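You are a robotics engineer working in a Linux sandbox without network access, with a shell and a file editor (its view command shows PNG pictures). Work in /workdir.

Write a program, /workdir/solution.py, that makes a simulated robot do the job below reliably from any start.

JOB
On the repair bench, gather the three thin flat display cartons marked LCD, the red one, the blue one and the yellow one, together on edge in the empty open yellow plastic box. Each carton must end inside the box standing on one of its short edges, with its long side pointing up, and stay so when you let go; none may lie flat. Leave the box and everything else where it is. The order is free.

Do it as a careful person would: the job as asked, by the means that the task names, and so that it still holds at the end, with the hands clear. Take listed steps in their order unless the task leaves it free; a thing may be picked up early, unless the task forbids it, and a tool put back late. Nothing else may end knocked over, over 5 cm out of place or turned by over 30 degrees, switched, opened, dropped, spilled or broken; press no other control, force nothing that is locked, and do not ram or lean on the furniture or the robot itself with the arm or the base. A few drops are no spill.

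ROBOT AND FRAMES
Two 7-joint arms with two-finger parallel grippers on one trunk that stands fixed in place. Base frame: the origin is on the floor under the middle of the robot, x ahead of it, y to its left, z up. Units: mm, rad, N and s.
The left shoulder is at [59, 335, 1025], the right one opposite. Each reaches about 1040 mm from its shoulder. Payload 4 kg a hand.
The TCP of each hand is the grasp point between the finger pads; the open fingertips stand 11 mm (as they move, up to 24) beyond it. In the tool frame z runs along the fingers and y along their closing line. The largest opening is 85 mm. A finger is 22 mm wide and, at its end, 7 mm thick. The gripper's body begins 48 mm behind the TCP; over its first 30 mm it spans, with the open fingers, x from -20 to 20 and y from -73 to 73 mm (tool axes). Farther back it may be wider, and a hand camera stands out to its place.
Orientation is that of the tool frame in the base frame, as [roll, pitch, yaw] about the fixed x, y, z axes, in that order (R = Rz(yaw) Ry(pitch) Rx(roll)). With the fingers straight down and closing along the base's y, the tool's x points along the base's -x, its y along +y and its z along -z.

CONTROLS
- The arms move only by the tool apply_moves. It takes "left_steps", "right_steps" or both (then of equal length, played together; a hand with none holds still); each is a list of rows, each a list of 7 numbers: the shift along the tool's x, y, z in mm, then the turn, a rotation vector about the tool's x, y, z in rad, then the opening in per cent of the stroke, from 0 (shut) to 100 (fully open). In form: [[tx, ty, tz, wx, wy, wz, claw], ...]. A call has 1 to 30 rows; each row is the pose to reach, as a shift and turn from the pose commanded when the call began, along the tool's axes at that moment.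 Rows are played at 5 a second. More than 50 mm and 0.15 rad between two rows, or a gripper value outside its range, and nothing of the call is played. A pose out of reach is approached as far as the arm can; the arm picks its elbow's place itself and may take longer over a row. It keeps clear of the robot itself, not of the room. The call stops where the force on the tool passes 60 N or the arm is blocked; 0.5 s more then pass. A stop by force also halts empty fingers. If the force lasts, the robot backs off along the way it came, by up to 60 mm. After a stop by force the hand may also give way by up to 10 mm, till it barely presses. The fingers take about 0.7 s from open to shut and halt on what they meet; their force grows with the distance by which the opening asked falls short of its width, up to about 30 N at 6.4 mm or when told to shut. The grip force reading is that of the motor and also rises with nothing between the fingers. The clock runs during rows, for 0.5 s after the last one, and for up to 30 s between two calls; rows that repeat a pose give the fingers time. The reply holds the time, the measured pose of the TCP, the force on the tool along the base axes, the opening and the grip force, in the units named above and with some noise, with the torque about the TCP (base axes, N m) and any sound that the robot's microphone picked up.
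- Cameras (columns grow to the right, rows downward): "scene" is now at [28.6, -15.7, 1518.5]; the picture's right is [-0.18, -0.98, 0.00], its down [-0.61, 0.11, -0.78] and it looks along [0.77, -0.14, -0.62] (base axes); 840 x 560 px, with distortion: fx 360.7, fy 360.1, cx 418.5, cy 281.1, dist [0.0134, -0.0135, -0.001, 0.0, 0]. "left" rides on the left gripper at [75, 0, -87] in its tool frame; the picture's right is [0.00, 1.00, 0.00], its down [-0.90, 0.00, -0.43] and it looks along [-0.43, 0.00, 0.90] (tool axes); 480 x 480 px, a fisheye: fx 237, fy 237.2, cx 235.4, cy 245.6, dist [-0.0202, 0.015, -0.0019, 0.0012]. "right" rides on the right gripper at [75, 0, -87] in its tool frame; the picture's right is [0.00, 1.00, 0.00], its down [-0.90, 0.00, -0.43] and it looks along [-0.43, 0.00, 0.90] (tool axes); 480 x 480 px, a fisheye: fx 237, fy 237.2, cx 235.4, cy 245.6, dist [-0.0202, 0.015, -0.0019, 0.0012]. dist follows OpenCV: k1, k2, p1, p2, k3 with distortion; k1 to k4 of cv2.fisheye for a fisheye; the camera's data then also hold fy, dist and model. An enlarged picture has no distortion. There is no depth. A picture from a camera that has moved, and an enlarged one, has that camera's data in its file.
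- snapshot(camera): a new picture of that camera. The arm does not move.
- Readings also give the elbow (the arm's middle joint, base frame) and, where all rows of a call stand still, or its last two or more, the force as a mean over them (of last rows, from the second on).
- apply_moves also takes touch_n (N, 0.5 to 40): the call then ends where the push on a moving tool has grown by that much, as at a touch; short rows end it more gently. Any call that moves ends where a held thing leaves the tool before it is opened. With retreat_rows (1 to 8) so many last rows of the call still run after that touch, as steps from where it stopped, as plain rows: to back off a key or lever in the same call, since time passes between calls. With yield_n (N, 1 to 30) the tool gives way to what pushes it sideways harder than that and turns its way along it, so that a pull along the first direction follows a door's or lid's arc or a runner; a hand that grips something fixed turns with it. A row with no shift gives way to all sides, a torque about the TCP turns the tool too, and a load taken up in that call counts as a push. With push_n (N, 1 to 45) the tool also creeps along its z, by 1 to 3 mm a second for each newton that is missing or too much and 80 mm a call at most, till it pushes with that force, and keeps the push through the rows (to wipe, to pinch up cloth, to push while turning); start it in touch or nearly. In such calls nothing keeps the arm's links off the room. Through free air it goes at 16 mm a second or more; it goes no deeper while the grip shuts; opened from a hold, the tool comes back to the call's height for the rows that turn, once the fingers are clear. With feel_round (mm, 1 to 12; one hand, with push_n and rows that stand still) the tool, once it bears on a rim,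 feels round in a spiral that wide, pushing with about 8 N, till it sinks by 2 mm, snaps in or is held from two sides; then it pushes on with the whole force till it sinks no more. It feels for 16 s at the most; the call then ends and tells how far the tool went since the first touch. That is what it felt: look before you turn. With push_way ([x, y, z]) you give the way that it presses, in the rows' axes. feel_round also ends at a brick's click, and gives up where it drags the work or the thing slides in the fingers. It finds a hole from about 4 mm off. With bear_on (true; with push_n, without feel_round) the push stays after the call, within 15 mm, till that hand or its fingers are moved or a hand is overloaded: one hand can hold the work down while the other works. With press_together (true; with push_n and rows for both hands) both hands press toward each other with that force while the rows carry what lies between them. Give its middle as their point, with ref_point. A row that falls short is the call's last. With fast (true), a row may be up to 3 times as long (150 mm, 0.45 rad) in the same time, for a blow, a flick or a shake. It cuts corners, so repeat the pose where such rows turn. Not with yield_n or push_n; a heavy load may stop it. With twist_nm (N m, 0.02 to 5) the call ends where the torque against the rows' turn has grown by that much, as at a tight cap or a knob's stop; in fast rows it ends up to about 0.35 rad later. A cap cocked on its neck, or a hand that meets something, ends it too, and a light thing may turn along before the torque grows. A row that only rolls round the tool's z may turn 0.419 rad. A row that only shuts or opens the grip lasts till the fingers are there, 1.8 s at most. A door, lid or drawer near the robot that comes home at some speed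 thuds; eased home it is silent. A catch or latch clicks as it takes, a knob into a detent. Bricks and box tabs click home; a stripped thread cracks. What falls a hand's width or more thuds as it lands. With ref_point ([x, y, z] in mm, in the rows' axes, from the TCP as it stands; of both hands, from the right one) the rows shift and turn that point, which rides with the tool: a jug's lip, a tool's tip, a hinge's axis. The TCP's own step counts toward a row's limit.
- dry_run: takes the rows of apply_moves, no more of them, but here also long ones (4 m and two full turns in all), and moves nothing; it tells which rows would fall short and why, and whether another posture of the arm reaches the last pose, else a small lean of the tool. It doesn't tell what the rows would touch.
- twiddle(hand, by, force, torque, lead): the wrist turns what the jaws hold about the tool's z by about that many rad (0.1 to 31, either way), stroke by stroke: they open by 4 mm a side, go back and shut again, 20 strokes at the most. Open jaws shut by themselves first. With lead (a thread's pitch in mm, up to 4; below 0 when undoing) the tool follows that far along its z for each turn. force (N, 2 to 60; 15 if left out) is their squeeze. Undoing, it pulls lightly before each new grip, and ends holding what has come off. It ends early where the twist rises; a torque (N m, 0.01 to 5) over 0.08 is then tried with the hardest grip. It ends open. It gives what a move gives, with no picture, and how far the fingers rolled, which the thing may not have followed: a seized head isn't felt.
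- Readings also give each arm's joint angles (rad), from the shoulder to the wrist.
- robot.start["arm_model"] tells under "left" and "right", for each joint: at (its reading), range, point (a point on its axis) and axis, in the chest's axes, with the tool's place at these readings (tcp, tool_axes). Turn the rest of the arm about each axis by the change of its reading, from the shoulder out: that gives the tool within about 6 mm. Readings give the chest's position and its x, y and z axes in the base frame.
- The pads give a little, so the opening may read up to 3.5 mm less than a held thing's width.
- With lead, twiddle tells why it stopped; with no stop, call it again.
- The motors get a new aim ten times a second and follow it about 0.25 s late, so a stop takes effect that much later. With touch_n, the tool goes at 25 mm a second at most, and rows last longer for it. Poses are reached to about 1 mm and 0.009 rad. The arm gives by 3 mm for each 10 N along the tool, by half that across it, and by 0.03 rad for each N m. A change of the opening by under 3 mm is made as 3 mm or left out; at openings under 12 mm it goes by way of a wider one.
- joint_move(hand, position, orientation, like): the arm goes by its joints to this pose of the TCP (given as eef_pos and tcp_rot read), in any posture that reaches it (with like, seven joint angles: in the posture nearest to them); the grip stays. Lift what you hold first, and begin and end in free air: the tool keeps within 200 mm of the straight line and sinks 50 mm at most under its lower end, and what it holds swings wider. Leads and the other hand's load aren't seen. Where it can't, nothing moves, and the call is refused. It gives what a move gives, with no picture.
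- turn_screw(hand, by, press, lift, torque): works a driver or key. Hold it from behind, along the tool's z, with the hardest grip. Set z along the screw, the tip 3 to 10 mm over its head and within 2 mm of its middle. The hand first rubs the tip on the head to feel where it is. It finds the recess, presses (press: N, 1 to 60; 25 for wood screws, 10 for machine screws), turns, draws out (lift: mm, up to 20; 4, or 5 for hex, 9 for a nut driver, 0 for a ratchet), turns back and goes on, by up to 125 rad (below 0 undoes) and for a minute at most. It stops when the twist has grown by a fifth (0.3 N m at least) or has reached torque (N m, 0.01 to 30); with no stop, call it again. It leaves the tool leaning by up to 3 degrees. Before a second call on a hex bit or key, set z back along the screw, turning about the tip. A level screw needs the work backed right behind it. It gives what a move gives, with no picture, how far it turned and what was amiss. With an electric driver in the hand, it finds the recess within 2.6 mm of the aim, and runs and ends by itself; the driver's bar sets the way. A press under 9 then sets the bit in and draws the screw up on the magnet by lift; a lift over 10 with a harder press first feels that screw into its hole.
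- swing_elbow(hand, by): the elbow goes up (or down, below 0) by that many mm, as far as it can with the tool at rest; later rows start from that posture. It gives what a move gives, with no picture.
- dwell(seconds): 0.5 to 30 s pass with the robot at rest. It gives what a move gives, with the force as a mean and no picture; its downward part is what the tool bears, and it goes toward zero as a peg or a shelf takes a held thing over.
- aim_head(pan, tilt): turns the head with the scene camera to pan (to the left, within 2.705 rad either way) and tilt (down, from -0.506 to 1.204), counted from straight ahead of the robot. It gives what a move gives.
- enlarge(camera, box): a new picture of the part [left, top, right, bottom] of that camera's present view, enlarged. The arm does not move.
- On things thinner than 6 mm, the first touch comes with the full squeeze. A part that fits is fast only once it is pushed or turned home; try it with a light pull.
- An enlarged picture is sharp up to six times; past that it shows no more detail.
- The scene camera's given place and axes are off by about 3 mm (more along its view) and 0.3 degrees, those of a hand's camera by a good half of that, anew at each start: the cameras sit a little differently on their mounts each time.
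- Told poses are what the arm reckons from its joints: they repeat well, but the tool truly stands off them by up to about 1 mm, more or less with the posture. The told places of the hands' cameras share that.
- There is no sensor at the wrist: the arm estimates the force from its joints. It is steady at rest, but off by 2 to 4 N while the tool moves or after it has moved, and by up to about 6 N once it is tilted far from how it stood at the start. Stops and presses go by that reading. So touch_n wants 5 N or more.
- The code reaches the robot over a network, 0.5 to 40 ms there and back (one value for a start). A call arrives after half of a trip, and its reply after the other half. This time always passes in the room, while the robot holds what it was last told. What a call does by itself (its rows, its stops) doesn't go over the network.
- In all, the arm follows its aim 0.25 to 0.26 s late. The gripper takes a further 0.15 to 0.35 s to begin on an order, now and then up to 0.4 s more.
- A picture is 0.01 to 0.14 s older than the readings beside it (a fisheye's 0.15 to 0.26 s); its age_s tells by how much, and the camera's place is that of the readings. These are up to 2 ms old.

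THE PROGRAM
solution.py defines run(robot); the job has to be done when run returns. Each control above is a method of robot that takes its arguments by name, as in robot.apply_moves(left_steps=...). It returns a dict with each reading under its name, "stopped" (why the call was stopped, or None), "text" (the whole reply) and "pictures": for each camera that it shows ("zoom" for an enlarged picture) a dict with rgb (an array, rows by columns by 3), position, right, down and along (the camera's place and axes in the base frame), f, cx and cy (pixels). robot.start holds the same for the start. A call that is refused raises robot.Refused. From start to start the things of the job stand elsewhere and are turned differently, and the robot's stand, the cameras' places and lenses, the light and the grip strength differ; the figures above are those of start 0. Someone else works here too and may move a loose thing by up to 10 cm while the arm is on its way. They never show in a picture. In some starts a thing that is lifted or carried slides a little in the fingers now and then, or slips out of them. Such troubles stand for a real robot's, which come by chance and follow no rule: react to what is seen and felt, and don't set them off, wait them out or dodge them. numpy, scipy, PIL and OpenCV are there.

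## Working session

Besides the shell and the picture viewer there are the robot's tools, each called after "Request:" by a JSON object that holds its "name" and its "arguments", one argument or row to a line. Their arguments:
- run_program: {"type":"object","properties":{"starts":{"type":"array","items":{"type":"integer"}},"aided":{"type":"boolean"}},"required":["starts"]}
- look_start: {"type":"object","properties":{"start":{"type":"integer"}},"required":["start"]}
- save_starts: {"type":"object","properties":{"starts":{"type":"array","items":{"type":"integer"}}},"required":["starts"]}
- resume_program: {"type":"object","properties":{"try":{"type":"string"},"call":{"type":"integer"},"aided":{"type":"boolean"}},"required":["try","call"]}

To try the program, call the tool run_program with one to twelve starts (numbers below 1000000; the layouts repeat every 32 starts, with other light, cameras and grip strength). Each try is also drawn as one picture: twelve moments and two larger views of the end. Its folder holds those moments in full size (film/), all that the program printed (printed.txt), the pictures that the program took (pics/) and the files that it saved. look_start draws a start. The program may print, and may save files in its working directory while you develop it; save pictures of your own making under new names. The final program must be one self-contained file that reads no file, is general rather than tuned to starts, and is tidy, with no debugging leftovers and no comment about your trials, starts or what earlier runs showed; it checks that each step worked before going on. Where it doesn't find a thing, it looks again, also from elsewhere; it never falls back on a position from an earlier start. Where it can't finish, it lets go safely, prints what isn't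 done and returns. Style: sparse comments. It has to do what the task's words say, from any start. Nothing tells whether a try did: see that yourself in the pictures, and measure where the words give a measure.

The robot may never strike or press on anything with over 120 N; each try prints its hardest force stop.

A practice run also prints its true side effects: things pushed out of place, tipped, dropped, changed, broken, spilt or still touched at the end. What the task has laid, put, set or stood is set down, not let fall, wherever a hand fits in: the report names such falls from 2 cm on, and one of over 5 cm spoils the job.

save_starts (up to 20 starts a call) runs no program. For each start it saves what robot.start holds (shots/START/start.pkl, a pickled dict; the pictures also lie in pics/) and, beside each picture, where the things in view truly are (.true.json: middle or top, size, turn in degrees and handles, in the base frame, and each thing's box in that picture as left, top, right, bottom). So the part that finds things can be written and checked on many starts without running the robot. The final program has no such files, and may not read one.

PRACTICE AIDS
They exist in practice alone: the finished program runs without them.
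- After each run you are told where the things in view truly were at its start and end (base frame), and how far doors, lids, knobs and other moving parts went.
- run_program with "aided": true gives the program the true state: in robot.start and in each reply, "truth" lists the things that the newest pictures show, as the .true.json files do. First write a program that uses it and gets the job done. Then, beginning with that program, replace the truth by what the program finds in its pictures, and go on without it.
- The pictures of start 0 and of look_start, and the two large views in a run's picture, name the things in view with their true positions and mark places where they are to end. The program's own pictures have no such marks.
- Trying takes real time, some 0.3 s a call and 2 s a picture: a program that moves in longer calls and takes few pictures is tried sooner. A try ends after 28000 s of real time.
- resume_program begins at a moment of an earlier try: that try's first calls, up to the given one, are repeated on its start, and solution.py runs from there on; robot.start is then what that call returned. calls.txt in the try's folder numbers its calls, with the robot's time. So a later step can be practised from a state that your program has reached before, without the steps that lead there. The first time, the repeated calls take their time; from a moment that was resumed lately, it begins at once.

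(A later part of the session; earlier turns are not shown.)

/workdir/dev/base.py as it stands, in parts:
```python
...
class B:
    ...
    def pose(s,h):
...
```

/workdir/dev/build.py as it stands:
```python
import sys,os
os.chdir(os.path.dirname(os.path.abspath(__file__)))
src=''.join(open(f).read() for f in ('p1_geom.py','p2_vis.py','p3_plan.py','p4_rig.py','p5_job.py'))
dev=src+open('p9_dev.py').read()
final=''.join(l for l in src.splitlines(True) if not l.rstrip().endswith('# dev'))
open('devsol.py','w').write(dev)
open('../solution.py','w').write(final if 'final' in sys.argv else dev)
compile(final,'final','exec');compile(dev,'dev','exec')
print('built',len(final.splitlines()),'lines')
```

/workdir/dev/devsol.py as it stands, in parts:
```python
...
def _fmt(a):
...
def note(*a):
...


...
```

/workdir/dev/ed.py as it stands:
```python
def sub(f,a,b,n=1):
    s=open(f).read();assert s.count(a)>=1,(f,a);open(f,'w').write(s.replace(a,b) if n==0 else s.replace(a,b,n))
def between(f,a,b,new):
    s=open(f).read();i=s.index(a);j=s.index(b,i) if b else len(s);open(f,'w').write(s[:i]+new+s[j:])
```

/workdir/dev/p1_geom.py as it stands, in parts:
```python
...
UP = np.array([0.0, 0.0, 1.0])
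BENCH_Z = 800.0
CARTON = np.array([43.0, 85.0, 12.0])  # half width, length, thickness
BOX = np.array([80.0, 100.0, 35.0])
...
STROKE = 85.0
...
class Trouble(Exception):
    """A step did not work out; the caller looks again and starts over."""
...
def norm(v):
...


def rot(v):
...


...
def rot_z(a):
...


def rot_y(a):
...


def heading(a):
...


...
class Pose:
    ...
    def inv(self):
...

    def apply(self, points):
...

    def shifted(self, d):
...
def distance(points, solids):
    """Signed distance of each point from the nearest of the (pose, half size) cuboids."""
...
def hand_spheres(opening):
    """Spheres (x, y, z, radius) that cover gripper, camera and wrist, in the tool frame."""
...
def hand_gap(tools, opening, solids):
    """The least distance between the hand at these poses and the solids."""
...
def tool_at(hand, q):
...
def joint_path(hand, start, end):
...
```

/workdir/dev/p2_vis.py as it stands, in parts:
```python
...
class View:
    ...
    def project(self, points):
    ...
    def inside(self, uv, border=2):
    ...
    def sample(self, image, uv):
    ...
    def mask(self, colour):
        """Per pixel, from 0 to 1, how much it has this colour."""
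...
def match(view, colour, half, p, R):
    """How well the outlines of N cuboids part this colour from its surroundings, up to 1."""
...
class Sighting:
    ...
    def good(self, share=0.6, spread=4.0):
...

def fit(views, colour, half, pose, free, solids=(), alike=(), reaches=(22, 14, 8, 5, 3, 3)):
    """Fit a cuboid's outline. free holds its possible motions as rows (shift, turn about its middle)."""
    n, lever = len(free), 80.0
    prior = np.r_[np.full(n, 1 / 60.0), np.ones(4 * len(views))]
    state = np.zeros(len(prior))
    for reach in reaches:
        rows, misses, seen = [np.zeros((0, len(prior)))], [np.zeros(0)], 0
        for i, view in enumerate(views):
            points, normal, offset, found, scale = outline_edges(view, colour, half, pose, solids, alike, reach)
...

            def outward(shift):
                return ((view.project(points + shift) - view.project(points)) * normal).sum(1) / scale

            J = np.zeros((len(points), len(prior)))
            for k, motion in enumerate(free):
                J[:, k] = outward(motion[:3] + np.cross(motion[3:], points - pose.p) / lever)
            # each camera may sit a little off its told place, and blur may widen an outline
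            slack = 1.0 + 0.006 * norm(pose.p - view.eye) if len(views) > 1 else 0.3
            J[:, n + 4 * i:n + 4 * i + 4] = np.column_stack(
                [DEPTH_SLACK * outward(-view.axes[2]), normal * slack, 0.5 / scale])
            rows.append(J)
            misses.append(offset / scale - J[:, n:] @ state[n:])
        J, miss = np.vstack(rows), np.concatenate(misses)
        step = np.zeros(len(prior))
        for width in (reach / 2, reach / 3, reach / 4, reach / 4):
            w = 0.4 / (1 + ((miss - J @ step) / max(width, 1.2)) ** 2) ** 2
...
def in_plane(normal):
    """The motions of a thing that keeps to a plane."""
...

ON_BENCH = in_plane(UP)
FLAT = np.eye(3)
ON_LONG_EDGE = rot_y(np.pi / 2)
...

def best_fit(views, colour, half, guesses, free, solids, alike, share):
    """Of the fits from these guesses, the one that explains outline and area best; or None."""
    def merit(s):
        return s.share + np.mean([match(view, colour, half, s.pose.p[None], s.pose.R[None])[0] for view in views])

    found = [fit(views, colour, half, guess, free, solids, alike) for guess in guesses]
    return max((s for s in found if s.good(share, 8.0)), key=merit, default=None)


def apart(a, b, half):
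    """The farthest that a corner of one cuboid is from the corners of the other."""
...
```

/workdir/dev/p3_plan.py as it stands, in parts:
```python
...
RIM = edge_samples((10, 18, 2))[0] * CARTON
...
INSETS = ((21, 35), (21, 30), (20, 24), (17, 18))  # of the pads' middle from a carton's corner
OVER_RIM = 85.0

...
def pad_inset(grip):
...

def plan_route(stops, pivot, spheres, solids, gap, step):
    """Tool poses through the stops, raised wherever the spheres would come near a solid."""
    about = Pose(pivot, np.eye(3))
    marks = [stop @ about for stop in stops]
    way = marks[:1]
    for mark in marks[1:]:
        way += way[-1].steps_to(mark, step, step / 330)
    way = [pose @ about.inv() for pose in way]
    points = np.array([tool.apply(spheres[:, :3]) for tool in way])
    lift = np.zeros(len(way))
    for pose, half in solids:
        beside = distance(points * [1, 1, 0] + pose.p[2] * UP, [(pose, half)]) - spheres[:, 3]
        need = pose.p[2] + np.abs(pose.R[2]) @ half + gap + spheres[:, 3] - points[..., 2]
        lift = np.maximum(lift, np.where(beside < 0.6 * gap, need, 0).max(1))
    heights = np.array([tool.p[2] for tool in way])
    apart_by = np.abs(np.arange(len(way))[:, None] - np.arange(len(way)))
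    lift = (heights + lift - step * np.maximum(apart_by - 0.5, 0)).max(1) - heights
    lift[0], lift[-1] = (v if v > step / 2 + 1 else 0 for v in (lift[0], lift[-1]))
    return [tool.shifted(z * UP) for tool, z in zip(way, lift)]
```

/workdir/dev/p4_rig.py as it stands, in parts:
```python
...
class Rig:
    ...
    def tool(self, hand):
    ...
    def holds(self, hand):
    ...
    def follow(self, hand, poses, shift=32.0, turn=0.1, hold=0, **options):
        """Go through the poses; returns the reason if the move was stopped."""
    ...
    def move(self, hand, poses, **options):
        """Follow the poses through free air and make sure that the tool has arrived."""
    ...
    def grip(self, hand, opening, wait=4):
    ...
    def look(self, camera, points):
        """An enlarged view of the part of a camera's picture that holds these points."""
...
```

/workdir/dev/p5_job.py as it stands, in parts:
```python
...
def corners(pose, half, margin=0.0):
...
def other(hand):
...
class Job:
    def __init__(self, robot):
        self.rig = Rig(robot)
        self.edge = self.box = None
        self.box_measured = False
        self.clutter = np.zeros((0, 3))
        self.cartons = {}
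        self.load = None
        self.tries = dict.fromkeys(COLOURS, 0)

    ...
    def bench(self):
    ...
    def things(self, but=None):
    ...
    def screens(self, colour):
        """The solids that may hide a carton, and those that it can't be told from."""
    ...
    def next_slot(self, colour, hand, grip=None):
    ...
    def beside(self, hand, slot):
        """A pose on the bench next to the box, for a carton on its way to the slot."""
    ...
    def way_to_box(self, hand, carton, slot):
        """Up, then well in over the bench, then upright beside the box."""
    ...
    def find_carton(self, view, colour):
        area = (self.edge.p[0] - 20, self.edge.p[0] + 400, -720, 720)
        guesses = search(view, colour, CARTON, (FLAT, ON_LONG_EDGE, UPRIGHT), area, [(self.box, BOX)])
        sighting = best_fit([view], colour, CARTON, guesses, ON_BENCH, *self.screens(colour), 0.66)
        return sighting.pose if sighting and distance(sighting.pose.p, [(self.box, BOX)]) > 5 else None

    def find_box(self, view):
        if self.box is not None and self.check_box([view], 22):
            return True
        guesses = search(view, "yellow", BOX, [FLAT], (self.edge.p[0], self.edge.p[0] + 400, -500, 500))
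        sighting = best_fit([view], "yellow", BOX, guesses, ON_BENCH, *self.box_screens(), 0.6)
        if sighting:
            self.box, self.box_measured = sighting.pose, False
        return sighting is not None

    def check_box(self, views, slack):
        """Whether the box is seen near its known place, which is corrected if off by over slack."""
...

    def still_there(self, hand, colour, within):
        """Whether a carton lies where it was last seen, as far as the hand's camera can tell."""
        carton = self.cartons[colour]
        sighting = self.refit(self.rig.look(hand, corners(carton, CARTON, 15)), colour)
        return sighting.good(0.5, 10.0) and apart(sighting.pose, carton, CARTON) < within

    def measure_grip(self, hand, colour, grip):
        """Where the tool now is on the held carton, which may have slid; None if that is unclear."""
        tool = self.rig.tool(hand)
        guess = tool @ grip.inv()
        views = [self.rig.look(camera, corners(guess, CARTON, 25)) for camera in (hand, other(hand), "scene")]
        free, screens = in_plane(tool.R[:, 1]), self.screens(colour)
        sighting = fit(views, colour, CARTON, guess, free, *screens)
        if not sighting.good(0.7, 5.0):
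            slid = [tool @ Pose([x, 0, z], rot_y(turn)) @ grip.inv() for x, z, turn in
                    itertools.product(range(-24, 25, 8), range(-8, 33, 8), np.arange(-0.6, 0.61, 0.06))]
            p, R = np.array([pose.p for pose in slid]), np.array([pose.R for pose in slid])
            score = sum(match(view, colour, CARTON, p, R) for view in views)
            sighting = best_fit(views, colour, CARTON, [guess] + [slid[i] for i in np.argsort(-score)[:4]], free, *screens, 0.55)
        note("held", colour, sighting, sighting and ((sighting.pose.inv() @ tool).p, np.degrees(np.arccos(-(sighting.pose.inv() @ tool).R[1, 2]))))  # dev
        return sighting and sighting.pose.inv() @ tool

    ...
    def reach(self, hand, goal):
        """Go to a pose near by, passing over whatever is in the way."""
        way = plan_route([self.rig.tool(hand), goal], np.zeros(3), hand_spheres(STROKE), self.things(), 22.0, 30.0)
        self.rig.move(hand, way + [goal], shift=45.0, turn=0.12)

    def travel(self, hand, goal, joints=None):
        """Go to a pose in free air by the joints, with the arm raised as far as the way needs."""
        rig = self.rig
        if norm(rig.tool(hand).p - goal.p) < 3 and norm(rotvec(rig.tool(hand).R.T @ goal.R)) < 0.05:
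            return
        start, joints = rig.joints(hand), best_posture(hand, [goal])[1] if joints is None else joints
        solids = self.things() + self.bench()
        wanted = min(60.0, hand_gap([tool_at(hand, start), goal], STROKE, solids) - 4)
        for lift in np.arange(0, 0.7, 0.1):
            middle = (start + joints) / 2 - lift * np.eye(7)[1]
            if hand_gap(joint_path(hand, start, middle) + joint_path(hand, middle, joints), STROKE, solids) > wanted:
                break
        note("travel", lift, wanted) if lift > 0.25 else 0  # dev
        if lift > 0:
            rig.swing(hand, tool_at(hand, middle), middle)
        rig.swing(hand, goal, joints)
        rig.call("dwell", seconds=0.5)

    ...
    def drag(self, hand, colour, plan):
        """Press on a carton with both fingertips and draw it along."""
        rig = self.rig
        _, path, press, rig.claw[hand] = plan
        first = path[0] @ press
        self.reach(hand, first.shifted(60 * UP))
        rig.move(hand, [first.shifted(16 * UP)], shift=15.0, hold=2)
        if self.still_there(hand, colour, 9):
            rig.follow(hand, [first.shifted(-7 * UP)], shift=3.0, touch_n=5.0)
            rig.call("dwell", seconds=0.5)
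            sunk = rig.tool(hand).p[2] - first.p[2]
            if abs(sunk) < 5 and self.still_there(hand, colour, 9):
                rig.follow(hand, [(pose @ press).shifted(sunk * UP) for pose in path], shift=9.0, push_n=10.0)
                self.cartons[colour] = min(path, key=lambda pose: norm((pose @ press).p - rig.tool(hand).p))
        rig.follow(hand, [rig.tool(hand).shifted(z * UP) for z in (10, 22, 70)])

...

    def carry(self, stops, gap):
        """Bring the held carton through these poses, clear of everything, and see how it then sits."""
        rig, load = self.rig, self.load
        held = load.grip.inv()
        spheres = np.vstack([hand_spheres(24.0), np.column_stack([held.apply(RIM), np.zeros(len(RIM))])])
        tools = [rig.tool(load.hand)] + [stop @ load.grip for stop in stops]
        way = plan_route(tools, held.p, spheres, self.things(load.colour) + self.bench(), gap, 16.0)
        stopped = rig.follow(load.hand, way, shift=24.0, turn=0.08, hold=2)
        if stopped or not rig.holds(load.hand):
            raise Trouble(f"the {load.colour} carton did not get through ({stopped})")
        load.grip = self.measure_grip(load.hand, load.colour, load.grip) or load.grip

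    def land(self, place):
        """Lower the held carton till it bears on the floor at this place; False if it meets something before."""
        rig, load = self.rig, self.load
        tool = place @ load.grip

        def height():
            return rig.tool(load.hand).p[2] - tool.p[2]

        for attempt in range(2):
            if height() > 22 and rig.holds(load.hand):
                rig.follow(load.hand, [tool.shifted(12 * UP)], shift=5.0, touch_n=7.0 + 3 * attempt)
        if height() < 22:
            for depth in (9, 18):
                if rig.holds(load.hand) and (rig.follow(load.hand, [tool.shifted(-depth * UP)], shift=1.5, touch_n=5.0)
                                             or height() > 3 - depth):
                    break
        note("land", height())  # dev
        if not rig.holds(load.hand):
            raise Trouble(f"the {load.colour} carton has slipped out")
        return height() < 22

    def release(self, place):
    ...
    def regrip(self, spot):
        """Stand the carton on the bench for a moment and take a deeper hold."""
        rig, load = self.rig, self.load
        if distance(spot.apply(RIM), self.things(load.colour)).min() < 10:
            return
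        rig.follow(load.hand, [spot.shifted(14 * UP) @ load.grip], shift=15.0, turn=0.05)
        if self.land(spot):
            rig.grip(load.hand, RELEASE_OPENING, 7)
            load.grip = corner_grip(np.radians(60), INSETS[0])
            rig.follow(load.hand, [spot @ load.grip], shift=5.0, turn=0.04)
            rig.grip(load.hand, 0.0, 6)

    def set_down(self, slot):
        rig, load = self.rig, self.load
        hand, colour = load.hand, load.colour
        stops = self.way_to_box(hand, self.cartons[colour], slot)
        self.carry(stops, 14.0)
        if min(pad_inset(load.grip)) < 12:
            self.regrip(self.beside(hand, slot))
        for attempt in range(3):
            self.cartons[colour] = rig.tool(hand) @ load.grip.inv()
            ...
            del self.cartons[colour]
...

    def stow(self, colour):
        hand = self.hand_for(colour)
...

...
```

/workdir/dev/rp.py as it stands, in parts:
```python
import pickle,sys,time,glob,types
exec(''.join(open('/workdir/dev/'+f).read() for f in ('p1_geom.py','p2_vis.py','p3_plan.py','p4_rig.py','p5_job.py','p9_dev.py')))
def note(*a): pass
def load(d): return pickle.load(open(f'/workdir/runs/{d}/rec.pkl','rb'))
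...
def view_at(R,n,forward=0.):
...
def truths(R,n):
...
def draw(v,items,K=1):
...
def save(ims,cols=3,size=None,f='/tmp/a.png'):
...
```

```bash
cd /workdir/dev; cat > /tmp/v1.py <<'E'
exec(open('/workdir/dev/rp.py').read())
ims=[]
for d,n,col in (('010_start2',86,'blue'),('010_start4',33,'red'),('010_start4',35,'red'),('010_start5',34,'red'),('010_start7',142,'yellow'),('010_start14',136,'yellow')):
    R=load(d);v,rig=view_at(R,n);box,cs=truths(R,n)
    t=rig.tool(v.name);c=min(cs,key=lambda c:norm(c.p-t.p))
    im=draw(v,[(c,CARTON,(0,255,0))]);m=np.repeat((v.mask(col)*255).astype(np.uint8)[...,None],3,2)
    print(d,n,t.p,_fmt(c),v.raw.shape)
    ims+= [im,m]
save(ims,4,380)
E
python3 /tmp/v1.py
```

```text
010_start2 86 [ 602.4 -485.5  812.5] [ 727. -491.  812.] yaw 46.0 up2 tilt 0.0 (480, 480, 3)
010_start4 33 [614.8 167.2 872.5] [728. 138. 812.] yaw 33.0 up2 tilt 0.0 (480, 480, 3)
010_start4 35 [615.  167.1 812.9] [806. 192. 812.] yaw 34.0 up2 tilt 0.0 (480, 480, 3)
010_start5 34 [688.6 154.4 812.2] [779.  79. 812.] yaw -86.0 up2 tilt 0.0 (480, 480, 3)
010_start7 142 [614.9 260.6 812.7] [726. 269. 812.] yaw 47.0 up2 tilt 0.0 (480, 480, 3)
010_start14 136 [658.2 236.8 872.9] [777. 220. 812.] yaw 42.0 up2 tilt 0.0 (480, 480, 3)
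```

View /tmp/a.png

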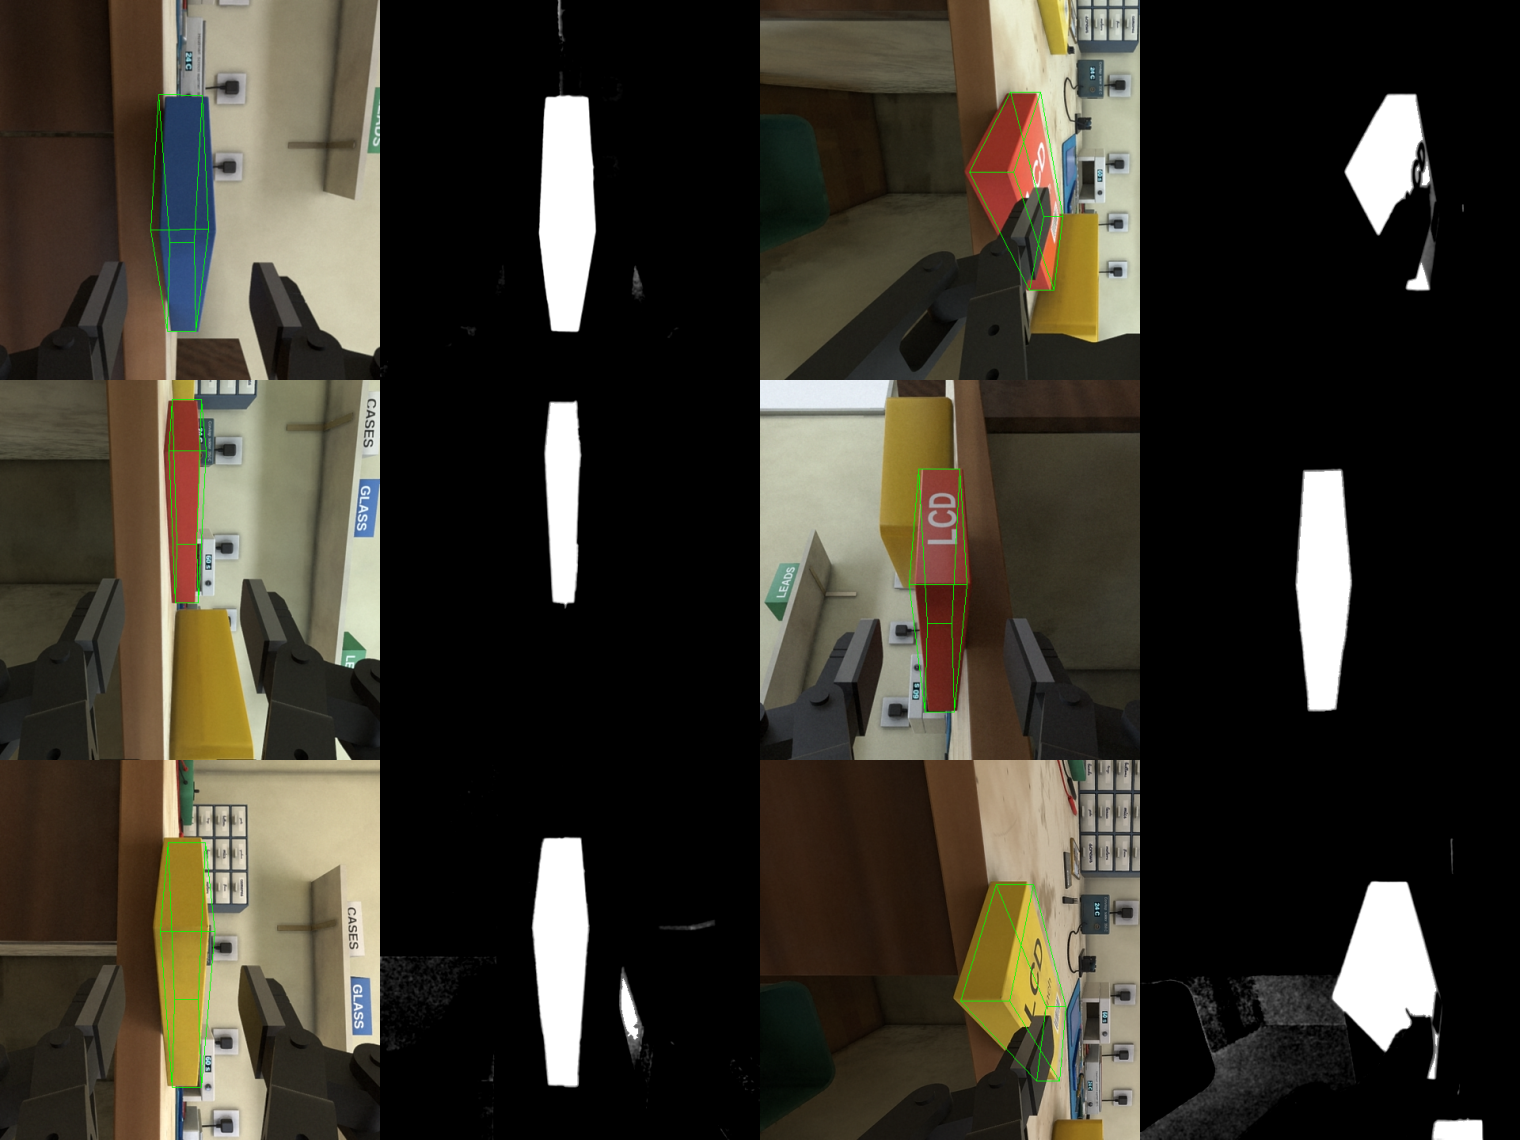

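```bash
cd /workdir/dev; python3 - <<'E'
from ed import *
sub('p2_vis.py','def fit(views, colour, half, pose, free, solids=(), alike=(), reaches=(22, 14, 8, 5, 3, 3)):','def fit(views, colour, half, pose, free, solids=(), alike=(), reaches=(22, 14, 8, 5, 3, 3), least_slack=0.3):')
sub('p2_vis.py','if len(views) > 1 else 0.3','if len(views) > 1 else least_slack')
E
cat > /tmp/v2.py <<'E'
exec(open('/workdir/dev/rp.py').read())
import re,os
from multiprocessing import Pool
def job(d):
    rng=np.random.default_rng(0);out=[]
    R=load(d);L=open(f'/workdir/runs/{d}/log.txt').read().split('\n');seen=[]
    for i,l in enumerate(L):
        m=re.match(r'(\d+) enlarge (left|right)',l)
        if not m or not re.match(r'\d+ (apply_moves|dwell)',L[i-1]) : continue
        j=i+1
        while L[j].startswith('      T'): j+=1
        m2=re.match(r'   # refit (\w+) (\w+)',L[j])
        if not m2: continue
        n=int(m.group(1));v,rig=view_at(R,n);t=rig.tool(v.name)
        if t.p[2]>900: continue
        box,cs=truths(R,n)
        if not cs: continue
        c=min(cs,key=lambda c:norm(c.p-t.p));col=m2.group(2)
        if any(norm(t.p-s)<3 for s in seen): continue
        seen.append(t.p)
        kind='edge' if abs(t.p[2]-812)<4 and abs(t.R[2,1])>.9 else 'above' if abs(t.R[2,1])>.9 else 'press'
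        sc=([],[(box,BOX)]) if col=='yellow' and box else ([],[])
        for sh in (0,15,30):
            a=rng.uniform(0,7);g=Pose(c.p+sh*heading(a)+np.r_[rng.normal(0,1.2,2),0],rot_z(rng.normal(0,.01))@c.R)
            s=fit([v],col,CARTON,g,ON_BENCH,*sc,reaches=(10,6,4,3),least_slack=3.)
            k=g.inv().apply(t.p);k=np.clip(k,-CARTON,CARTON)
            out.append((kind,sh,s.share,norm(s.pose.apply(k)-g.apply(k)),apart(s.pose,g,CARTON),s.count,d,n))
    return out
with Pool(6) as p: O=sum(p.map(job,[d for d in sorted(os.listdir('/workdir/runs')) if d.startswith('010')]),[])
for kind in ('edge','above','press'):
    for sh in (0,15,30):
        A=np.array([o[2:6] for o in O if o[:2]==(kind,sh)])
        print(kind,sh,len(A),'share',np.percentile(A[:,0],[0,10,50,90,100])*100,'near',np.percentile(A[:,1],[0,10,50,90,100]),'apart',np.percentile(A[:,2],[0,50,90,100]),'pass',np.mean((A[:,0]>.6)&(A[:,1]<9)).round(2))
for o in O:
    if o[1]==0 and not(o[2]>.6 and o[3]<9):print(_fmt(o))
E
nproc; time python3 /tmp/v2.py
```

```text
2
edge 0 38 share [ 97.6  97.6  98.8 100.  100. ] near [0.4 1.2 3.  6.3 9.1] apart [ 1.3  3.9  7.2 10.5] pass 0.97
edge 15 38 share [ 97.6  97.6  98.8 100.  100. ] near [ 7.6  9.9 13.5 16.5 20. ] apart [10.  14.1 18.1 20.4] pass 0.05
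edge 30 38 share [ 97.6  97.6  98.8 100.  100. ] near [19.8 25.6 28.9 33.9 37.8] apart [21.7 30.5 35.6 37.8] pass 0.0
above 0 42 share [ 58.2  74.7  85.6  94.  100. ] near [0.2 1.  2.7 5.3 8.2] apart [0.8 3.6 5.9 8.8] pass 0.98
above 15 42 share [ 58.2  74.2  85.   94.  100. ] near [ 7.5 11.3 14.5 16.5 17.7] apart [10.6 15.1 17.6 18.5] pass 0.02
above 30 42 share [ 19.   42.1  84.3  93.8 100. ] near [ 5.3 21.4 30.7 34.1 37.4] apart [ 5.3 31.7 35.6 49. ] pass 0.0
press 0 76 share [ 61.8  76.2  86.7  96.8 100. ] near [0.1 0.8 2.1 3.2 4.3] apart [0.4 2.9 4.3 5.6] pass 1.0
press 15 76 share [ 31.4  45.7  83.5  96.8 100. ] near [ 1.   6.1 14.5 16.5 18.1] apart [ 1.  15.3 17.2 19. ] pass 0.0
press 30 76 share [ 0.  11.1 26.7 56.4 90.2] near [ 0.   3.2 13.1 23.8 36.4] apart [ 0.  14.2 31.  46. ] pass 0.0
(edge, 0, 1.00, 9.06, 9.56, 84, 010_start12, 56)
(above, 0, 0.58, 3.56, 4.12, 39, 010_start7, 32)
real	0m6.412s
user	0m11.410s
sys	0m0.901s
```

```bash
cd /workdir/dev; grep -n -B12 -A8 "\-60\. " ../runs/010_start3/log.txt | cut -c1-170 | sed 's/ q\[.*//' | head -40
```

```text
145-90 apply_moves r6 t151 p[ 671.8 -397.3  812.7] F[-1.   5.6 -4.7] op23.8
146-91 enlarge right [76, 81, 403, 407]
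147-92 enlarge left [352, 152, 442, 242]
148-93 enlarge scene [518, 262, 615, 350]
149-   # held blue [[ 727.6 -421.1  812.3] yaw -87.7 up2 tilt 0.4 share 0.92 n 193 spread 3.3 fwd 0.5] ([-26.1  54.8   0. ], 56.04)
150-94 apply_moves r25 t157 p[ 747.5 -367.3  918.9] F[-0.8  4.8 -8.1] op23.8
151-      T C[799, -363, 893] y-41 t48
152-95 apply_moves r25 t163 p[ 794.4 -245.8  961.5] F[-0.7  0.6  1.3] op24.1
153-      T C[855, -245, 885] y2 t92
154-96 enlarge right [81, 86, 398, 404]
155-97 enlarge left [323, 128, 413, 218]
156-98 enlarge scene [470, 205, 537, 309]
157:   # held blue [[ 854.5 -238.9  885.9] yaw 6.9 up1 tilt 0.5 share 0.60 n 108 spread 3.6 fwd 0.1] ([-60.  76.   0.], 56.51)
158-99 apply_moves r3 t164 p[ 759.2 -245.9  967.6] F[ 0.2  3.2 -6.8] op24.1
159-      T C[819, -244, 891] y3 t91
160-100 apply_moves r11 touch_n=5.0 t166 p[ 759.1 -247.3  961.7] F[ 0.   1.8 -4.2] op24.1
161-      T C[820, -245, 885] y3 t91
162-   # land 0.68
163-101 apply_moves r7 t169 p[ 759.1 -247.3  961.8] F[-0.2  2.  -4.9] op32.8
164-      T C[821, -247, 885] y3 t90
165-102 apply_moves r9 t171 p[ 792.5 -244.9  937.6] F[-3.   4.2 -3.9] op32.8
```

```bash
cd /workdir/dev; cat t_plan.py; cat ../lay.py | head -30; ls ../shots | tr '\n' ' '; python3 - <<'E'
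import json,glob
for s in range(24):
    f=glob.glob(f'/workdir/shots/{s}/**/*scene*.true.json',recursive=True)
    if not f: continue
    T=json.load(open(f[0]));T=T if isinstance(T,list) else T.get('things',T)
    if s==0: print(type(T),[t['name'] for t in T])
    print(s,[(round(t['centre'][0]),round(t['centre'][1]),round((t['yaw']+90)%180-90)) for t in T if t['name']=='display carton'],[(round(t['top'][0]),round(t['top'][1]),round((t['yaw']+90)%180-90)) for t in T if t['name']=='dead cell box'])
E
```

```text
import pickle,time,sys,json,glob
exec(open('p1_geom.py').read()+open('p2_vis.py').read()+open('p3_plan.py').read())
np.set_printoptions(precision=1,suppress=True,linewidth=170)
im=np.full((2*330,6*260,3),255,np.uint8)
bx,by=map(float,sys.argv[1:3]);H=['left','left','right']
for k,yaw in enumerate(range(0,180,15)):
    box=Pose([bx,by,835],rot_z(np.radians(yaw)));t=time.time();S=plan_slots(box,[],H)
    g=corner_grip(np.radians(56),(21,35));g2=corner_grip(np.radians(64),(21,30))
    print(yaw,'az %.0f'%np.degrees(np.arctan2(S[0].R[1,0],S[0].R[0,0])),'wall',np.array([wall_gap(s,box) for s in S]),'hand',np.array([hand_gap([S[i]@g],34.,[(s,CARTON) for s in S[:i]]) for i in (1,2)]),np.array([wrist_span(h,(s@g2).shifted(85*UP)) for h,s in zip(H,S)]),'%.1fs'%(time.time()-t))
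    def px(P):return np.c_[130-(P[:,1]-by)+260*(k%6),165-(P[:,0]-bx)+330*(k//6)].astype(np.int32)
    cv2.polylines(im,[cv2.convexHull(px(box.apply(SIGNS*(BOX-3))))],True,(0,160,200),2)
    for s,c in zip(S,((0,0,255),(0,160,0),(255,0,0))):cv2.fillConvexPoly(im,cv2.convexHull(px(s.apply(SIGNS*CARTON))),c)
cv2.imwrite('/tmp/a.png',im)
import json,glob,pickle,sys,os
for s in sorted(int(x) for x in os.listdir('shots')):
    th={}
    for f in glob.glob(f'shots/{s}/pics/*.true.json'):
        for t in json.load(open(f))['things']:
            th[(t['name'],tuple(t.get('centre',t.get('top'))))]=t
    d=pickle.load(open(f'shots/{s}/start.pkl','rb'))
    print(s,d['head pan, tilt'],d['left_eef_pos'],d['right_eef_pos'],d['chest position'])
    for k,t in sorted(th.items()):
        print('   ',k,t['size'],t['yaw'],t.get('tilt'))
0 1 10 11 12 13 14 15 16 17 18 19 2 20 21 22 23 3 4 5 6 7 8 9 <class 'list'> ['display carton', 'dead cell box', 'display carton', 'display carton', 'used-battery box']
0 [(827, 148, 69), (904, -350, 66), (886, 446, -19)] [(854, -45, 71)]
1 [(780, 200, -90), (799, -277, 39), (839, 344, 57)] [(762, 8, 82)]
2 [(789, 157, 83), (806, -421, 30), (856, 328, 19)] [(864, -77, 65)]
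3 [(900, 182, -12), (775, -421, -88), (873, 415, -75)] [(848, -93, -84)]
4 [(862, 158, 1), (809, -324, 25), (861, 382, 59)] [(844, -48, -76)]
5 [(940, 80, -86), (923, -349, 49), (816, 321, -31)] [(866, -120, 72)]
6 [(830, 150, -90), (849, -327, -1), (766, 340, -20)] [(833, -51, 27)]
7 [(898, 178, -81), (886, -333, -10), (799, 342, 24)] [(833, -60, -82)]
8 [(806, 173, -87), (882, -401, 52), (872, 343, 84)] [(834, -68, -23)]
9 [(849, 116, -80), (830, -320, 50), (843, 353, -68)] [(806, -60, -2)]
10 [(870, 158, 83), (830, -366, -12), (833, 320, -27)] [(803, -75, 80)]
11 [(722, 153, 50), (842, -317, 56), (774, 408, 41)] [(745, -46, -82)]
12 [(774, 158, -7), (745, -413, 60), (755, 361, 42)] [(784, -72, -67)]
13 [(955, 201, -5), (946, -306, -8), (816, 406, 38)] []
14 [(905, 88, -81), (864, -437, -46), (850, 265, 18)] [(844, -111, -54)]
15 [(730, 136, -10), (773, -347, -83), (731, 381, -9)] [(816, -84, 80)]
16 [(738, 169, 85), (755, -274, -86), (797, 325, 59)] [(727, -27, -13)]
17 [(837, 135, 44), (953, -412, 87), (818, 424, 55)] [(820, -77, 4)]
18 [(761, 122, 48), (807, -390, -27), (718, 366, -20)] [(807, -89, 3)]
19 [(885, 246, -87), (853, -435, 63), (834, 392, -64)] [(820, -52, 22)]
20 [(830, 150, -90), (779, -290, -63), (852, 421, 57)] [(828, -25, 4)]
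21 [(817, 160, 82), (777, -248, 83), (836, 447, -55)] [(824, -55, 1)]
22 [(914, 188, 0), (924, -276, -51), (882, 419, -71)] [(902, -29, 85)]
23 [(861, 123, 88), (786, -288, -14), (792, 317, 83)] [(837, -58, -64)]
```

```bash
cd /workdir/dev; cp -r /workdir/dev /tmp/dev_010; python3 - <<'E'
from ed import *
f='p5_job.py'
sub(f,"        self.load = None\n        self.tries","        self.load = self.doubted = None\n        self.tries")
between(f,"    def still_there(","    def measure_grip(",'''    def still_there(self, hand, colour, within):
        """Whether a carton lies where it was last seen. A doubt that has proved idle isn't raised again."""
        carton = self.cartons[colour]
        if self.doubted is not None and apart(self.doubted, carton, CARTON) < 6:
            return True
        view = self.rig.look(hand, corners(carton, CARTON, 15))
        sighting = fit([view], colour, CARTON, carton, ON_BENCH, *self.screens(colour), (10, 6, 4, 3), 3.0)
        note("still", colour, sighting, apart(sighting.pose, carton, CARTON))  # dev
        there = sighting.good(0.5, 30.0) and apart(sighting.pose, carton, CARTON) < within
        self.doubted = None if there else carton
        return there

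''')
sub(f,"""        wanted = min(60.0, hand_gap([tool_at(hand, start), goal], STROKE, solids) - 4)
""","""        ends = [tool_at(hand, start), goal]
        wanted, lowest = min(60.0, hand_gap(ends, STROKE, solids) - 4), min(tool.p[2] for tool in ends) - 45
""")
sub(f,"""            if hand_gap(joint_path(hand, start, middle) + joint_path(hand, middle, joints), STROKE, solids) > wanted:
                break
""","""            way = joint_path(hand, start, middle) + joint_path(hand, middle, joints)
            if hand_gap(way, STROKE, solids) > wanted and min(tool.p[2] for tool in way) > lowest:
                break
""")
sub(f,"hand_spheres(STROKE), self.things(), 22.0, 30.0)","hand_spheres(STROKE), self.things(), 22.0, 13.0, 30.0)")
sub(f,"""        rig.move(hand, [first.shifted(16 * UP)], shift=15.0, hold=2)
        if self.still_there(hand, colour, 9):
            rig.follow(hand, [first.shifted(-7 * UP)], shift=3.0, touch_n=5.0)
""","""        rig.move(hand, [first.shifted(30 * UP)], shift=15.0, hold=2)
        if self.still_there(hand, colour, 9):
            rig.follow(hand, [first.shifted(-7 * UP)], shift=3.0, touch_n=5.0)
""")
sub(f,"if abs(sunk) < 5 and self","if -5 < sunk < 26 and self")
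between(f,"    def carry(","    def land(",'''    def carry(self, stops, over, stride=1):
        """Bring the held carton through these poses, clear of everything, and see how it then sits."""
        rig, load = self.rig, self.load
        held = load.grip.inv()
        spheres = np.vstack([hand_spheres(24.0), np.column_stack([held.apply(RIM), np.zeros(len(RIM))])])
        tools = [rig.tool(load.hand)] + [stop @ load.grip for stop in stops]
        solids = [(pose, CARTON) for colour, pose in self.cartons.items() if colour != load.colour]
        way = plan_route(tools, held.p, spheres, solids + [(self.box, BOX)] + self.bench(), over, 8.0, 17.0)
        stopped = rig.follow(load.hand, way[::-stride][::-1], shift=25.0 * stride, turn=0.06 * stride, hold=1)
        if stopped or not rig.holds(load.hand):
            raise Trouble(f"the {load.colour} carton did not get through ({stopped})")
        load.grip = self.measure_grip(load.hand, load.colour, load.grip) or load.grip
        self.cartons[load.colour] = rig.tool(load.hand) @ load.grip.inv()

''')
between(f,"    def set_down(","    def stow(",'''    def watch_box(self, hand, slack):
        """Look at the box with all cameras; True if it is where it was thought to be."""
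        before = self.box
        views = [self.rig.look(camera, corners(before, BOX, 30)) for camera in (hand, other(hand), "scene")]
        if not self.check_box(views, slack):
            self.find_box(self.rig.look("scene", corners(before, BOX, 130)))
        return apart(before, self.box, BOX) < 4

    def set_down(self, slot):
        rig, load = self.rig, self.load
        hand, colour = load.hand, load.colour
        self.carry(self.way_to_box(hand, self.cartons[colour], slot), 14.0)
        if min(pad_inset(load.grip)) < 10:
            self.regrip(self.beside(hand, slot))
        for attempt in range(4):
            self.watch_box(hand, 0 if attempt or not self.box_measured else 9)
            slot = self.next_slot(colour, hand, load.grip)
            above = slot.shifted(OVER_RIM * UP)
            self.carry([above], 30.0, 2)
            if not self.watch_box(hand, 12):
                continue
            rig.follow(hand, [above.shifted(-12 * UP) @ load.grip], shift=12.0, turn=0.05)
            if self.land(slot):
                self.release(slot)
                return
            rig.follow(hand, [above @ load.grip], shift=15.0)
        raise Trouble(f"the {colour} carton does not go into the box")

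''')
sub(f,"""            rig.grip(load.hand, 0.0, 6)

""","""            rig.grip(load.hand, 0.0, 6)
            self.cartons[load.colour] = spot

""")
f='p3_plan.py'
sub(f,"OVER_RIM = 85.0","OVER_RIM = 100.0")
sub(f,'''def plan_route(stops, pivot, spheres, solids, gap, step):
    """Tool poses through the stops, raised wherever the spheres would come near a solid."""''','''def plan_route(stops, pivot, spheres, solids, over, aside, step):
    """Tool poses through the stops, raised to pass over a solid wherever the spheres come near it."""''')
sub(f,"@ half + gap + spheres","@ half + over + spheres")
sub(f,"beside < 0.6 * gap","beside < aside")
E
grep -n "def plan_route" -A22 p3_plan.py | tail -8
```

```text
251-        beside = distance(points * [1, 1, 0] + pose.p[2] * UP, [(pose, half)]) - spheres[:, 3]
252-        need = pose.p[2] + np.abs(pose.R[2]) @ half + over + spheres[:, 3] - points[..., 2]
253-        lift = np.maximum(lift, np.where(beside < aside, need, 0).max(1))
254-    heights = np.array([tool.p[2] for tool in way])
255-    apart_by = np.abs(np.arange(len(way))[:, None] - np.arange(len(way)))
256-    lift = (heights + lift - step * np.maximum(apart_by - 0.5, 0)).max(1) - heights
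257-    lift[0], lift[-1] = (v if v > step / 2 + 1 else 0 for v in (lift[0], lift[-1]))
258-    return [tool.shifted(z * UP) for tool, z in zip(way, lift)]
```

```bash
cd /workdir/dev; python3 - <<'E'
from ed import *
f='p2_vis.py'
between(f,"ON_BENCH = in_plane(UP)","def best_fit(",'''ON_BENCH, ANY_WAY = in_plane(UP), np.eye(6)
FLAT, UPRIGHT = np.eye(3), rot([np.pi / 2, 0, 0])
SQUARE = [FLAT, UPRIGHT, rot_y(np.pi / 2)]
LEANING = [rot(sign * np.radians(lean)) for sign in (-1, 1) for lean in
           [[a, 0, 0] for a in (12, 27, 42, 57, 72)] + [[0, a, 0] for a in (20, 45, 68)]]


def search(views, colour, half, rests, area, solids=(), keep=4):
    """The likeliest poses of a cuboid that rests on the bench within area (x0, x1, y0, y1)."""
    x, y = np.meshgrid(np.arange(area[0], area[1], 7.0), np.arange(area[2], area[3], 7.0))
    blob = cv2.blur(views[0].mask(colour), (15, 15))
    found = []
    for rest in rests:
        p = np.stack([x.ravel(), y.ravel(), np.full(x.size, BENCH_Z + np.abs(rest[2]) @ half)], -1)
        uv = views[0].project(p)
        p = p[views[0].inside(uv) & (views[0].sample(blob, uv) > 0.2) & (distance(p, solids) > 8)]
        if len(p) == 0:
            continue
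        for yaw in np.arange(0, np.pi, np.pi / 20):
            R = np.broadcast_to(rot_z(yaw) @ rest, (len(p), 3, 3))
            score = np.mean([match(view, colour, half, p, R) for view in views], axis=0)
            found += [(score[i], Pose(p[i], R[0])) for i in np.argsort(-score)[:2]]
    poses = []
    for score, pose in sorted(found, key=lambda s: -s[0]):
        if score > 0.2 and len(poses) < keep and not any(apart(pose, o, half) < 25 for o in poses):
            poses.append(pose)
    return poses


''')
f='p5_job.py'
sub(f,"search(view, colour, CARTON, (FLAT, ON_LONG_EDGE, UPRIGHT), area,","search([view], colour, CARTON, SQUARE, area,")
sub(f,'search(view, "yellow"','search([view], "yellow"')
sub(f,"way[::-stride][::-1]","way[:1] + way[:0:-stride][::-1]")
E
python3 build.py; sed -n '/^def set_down/,$p' p5_job.py | head -1
```

```text
built 1334 lines
```

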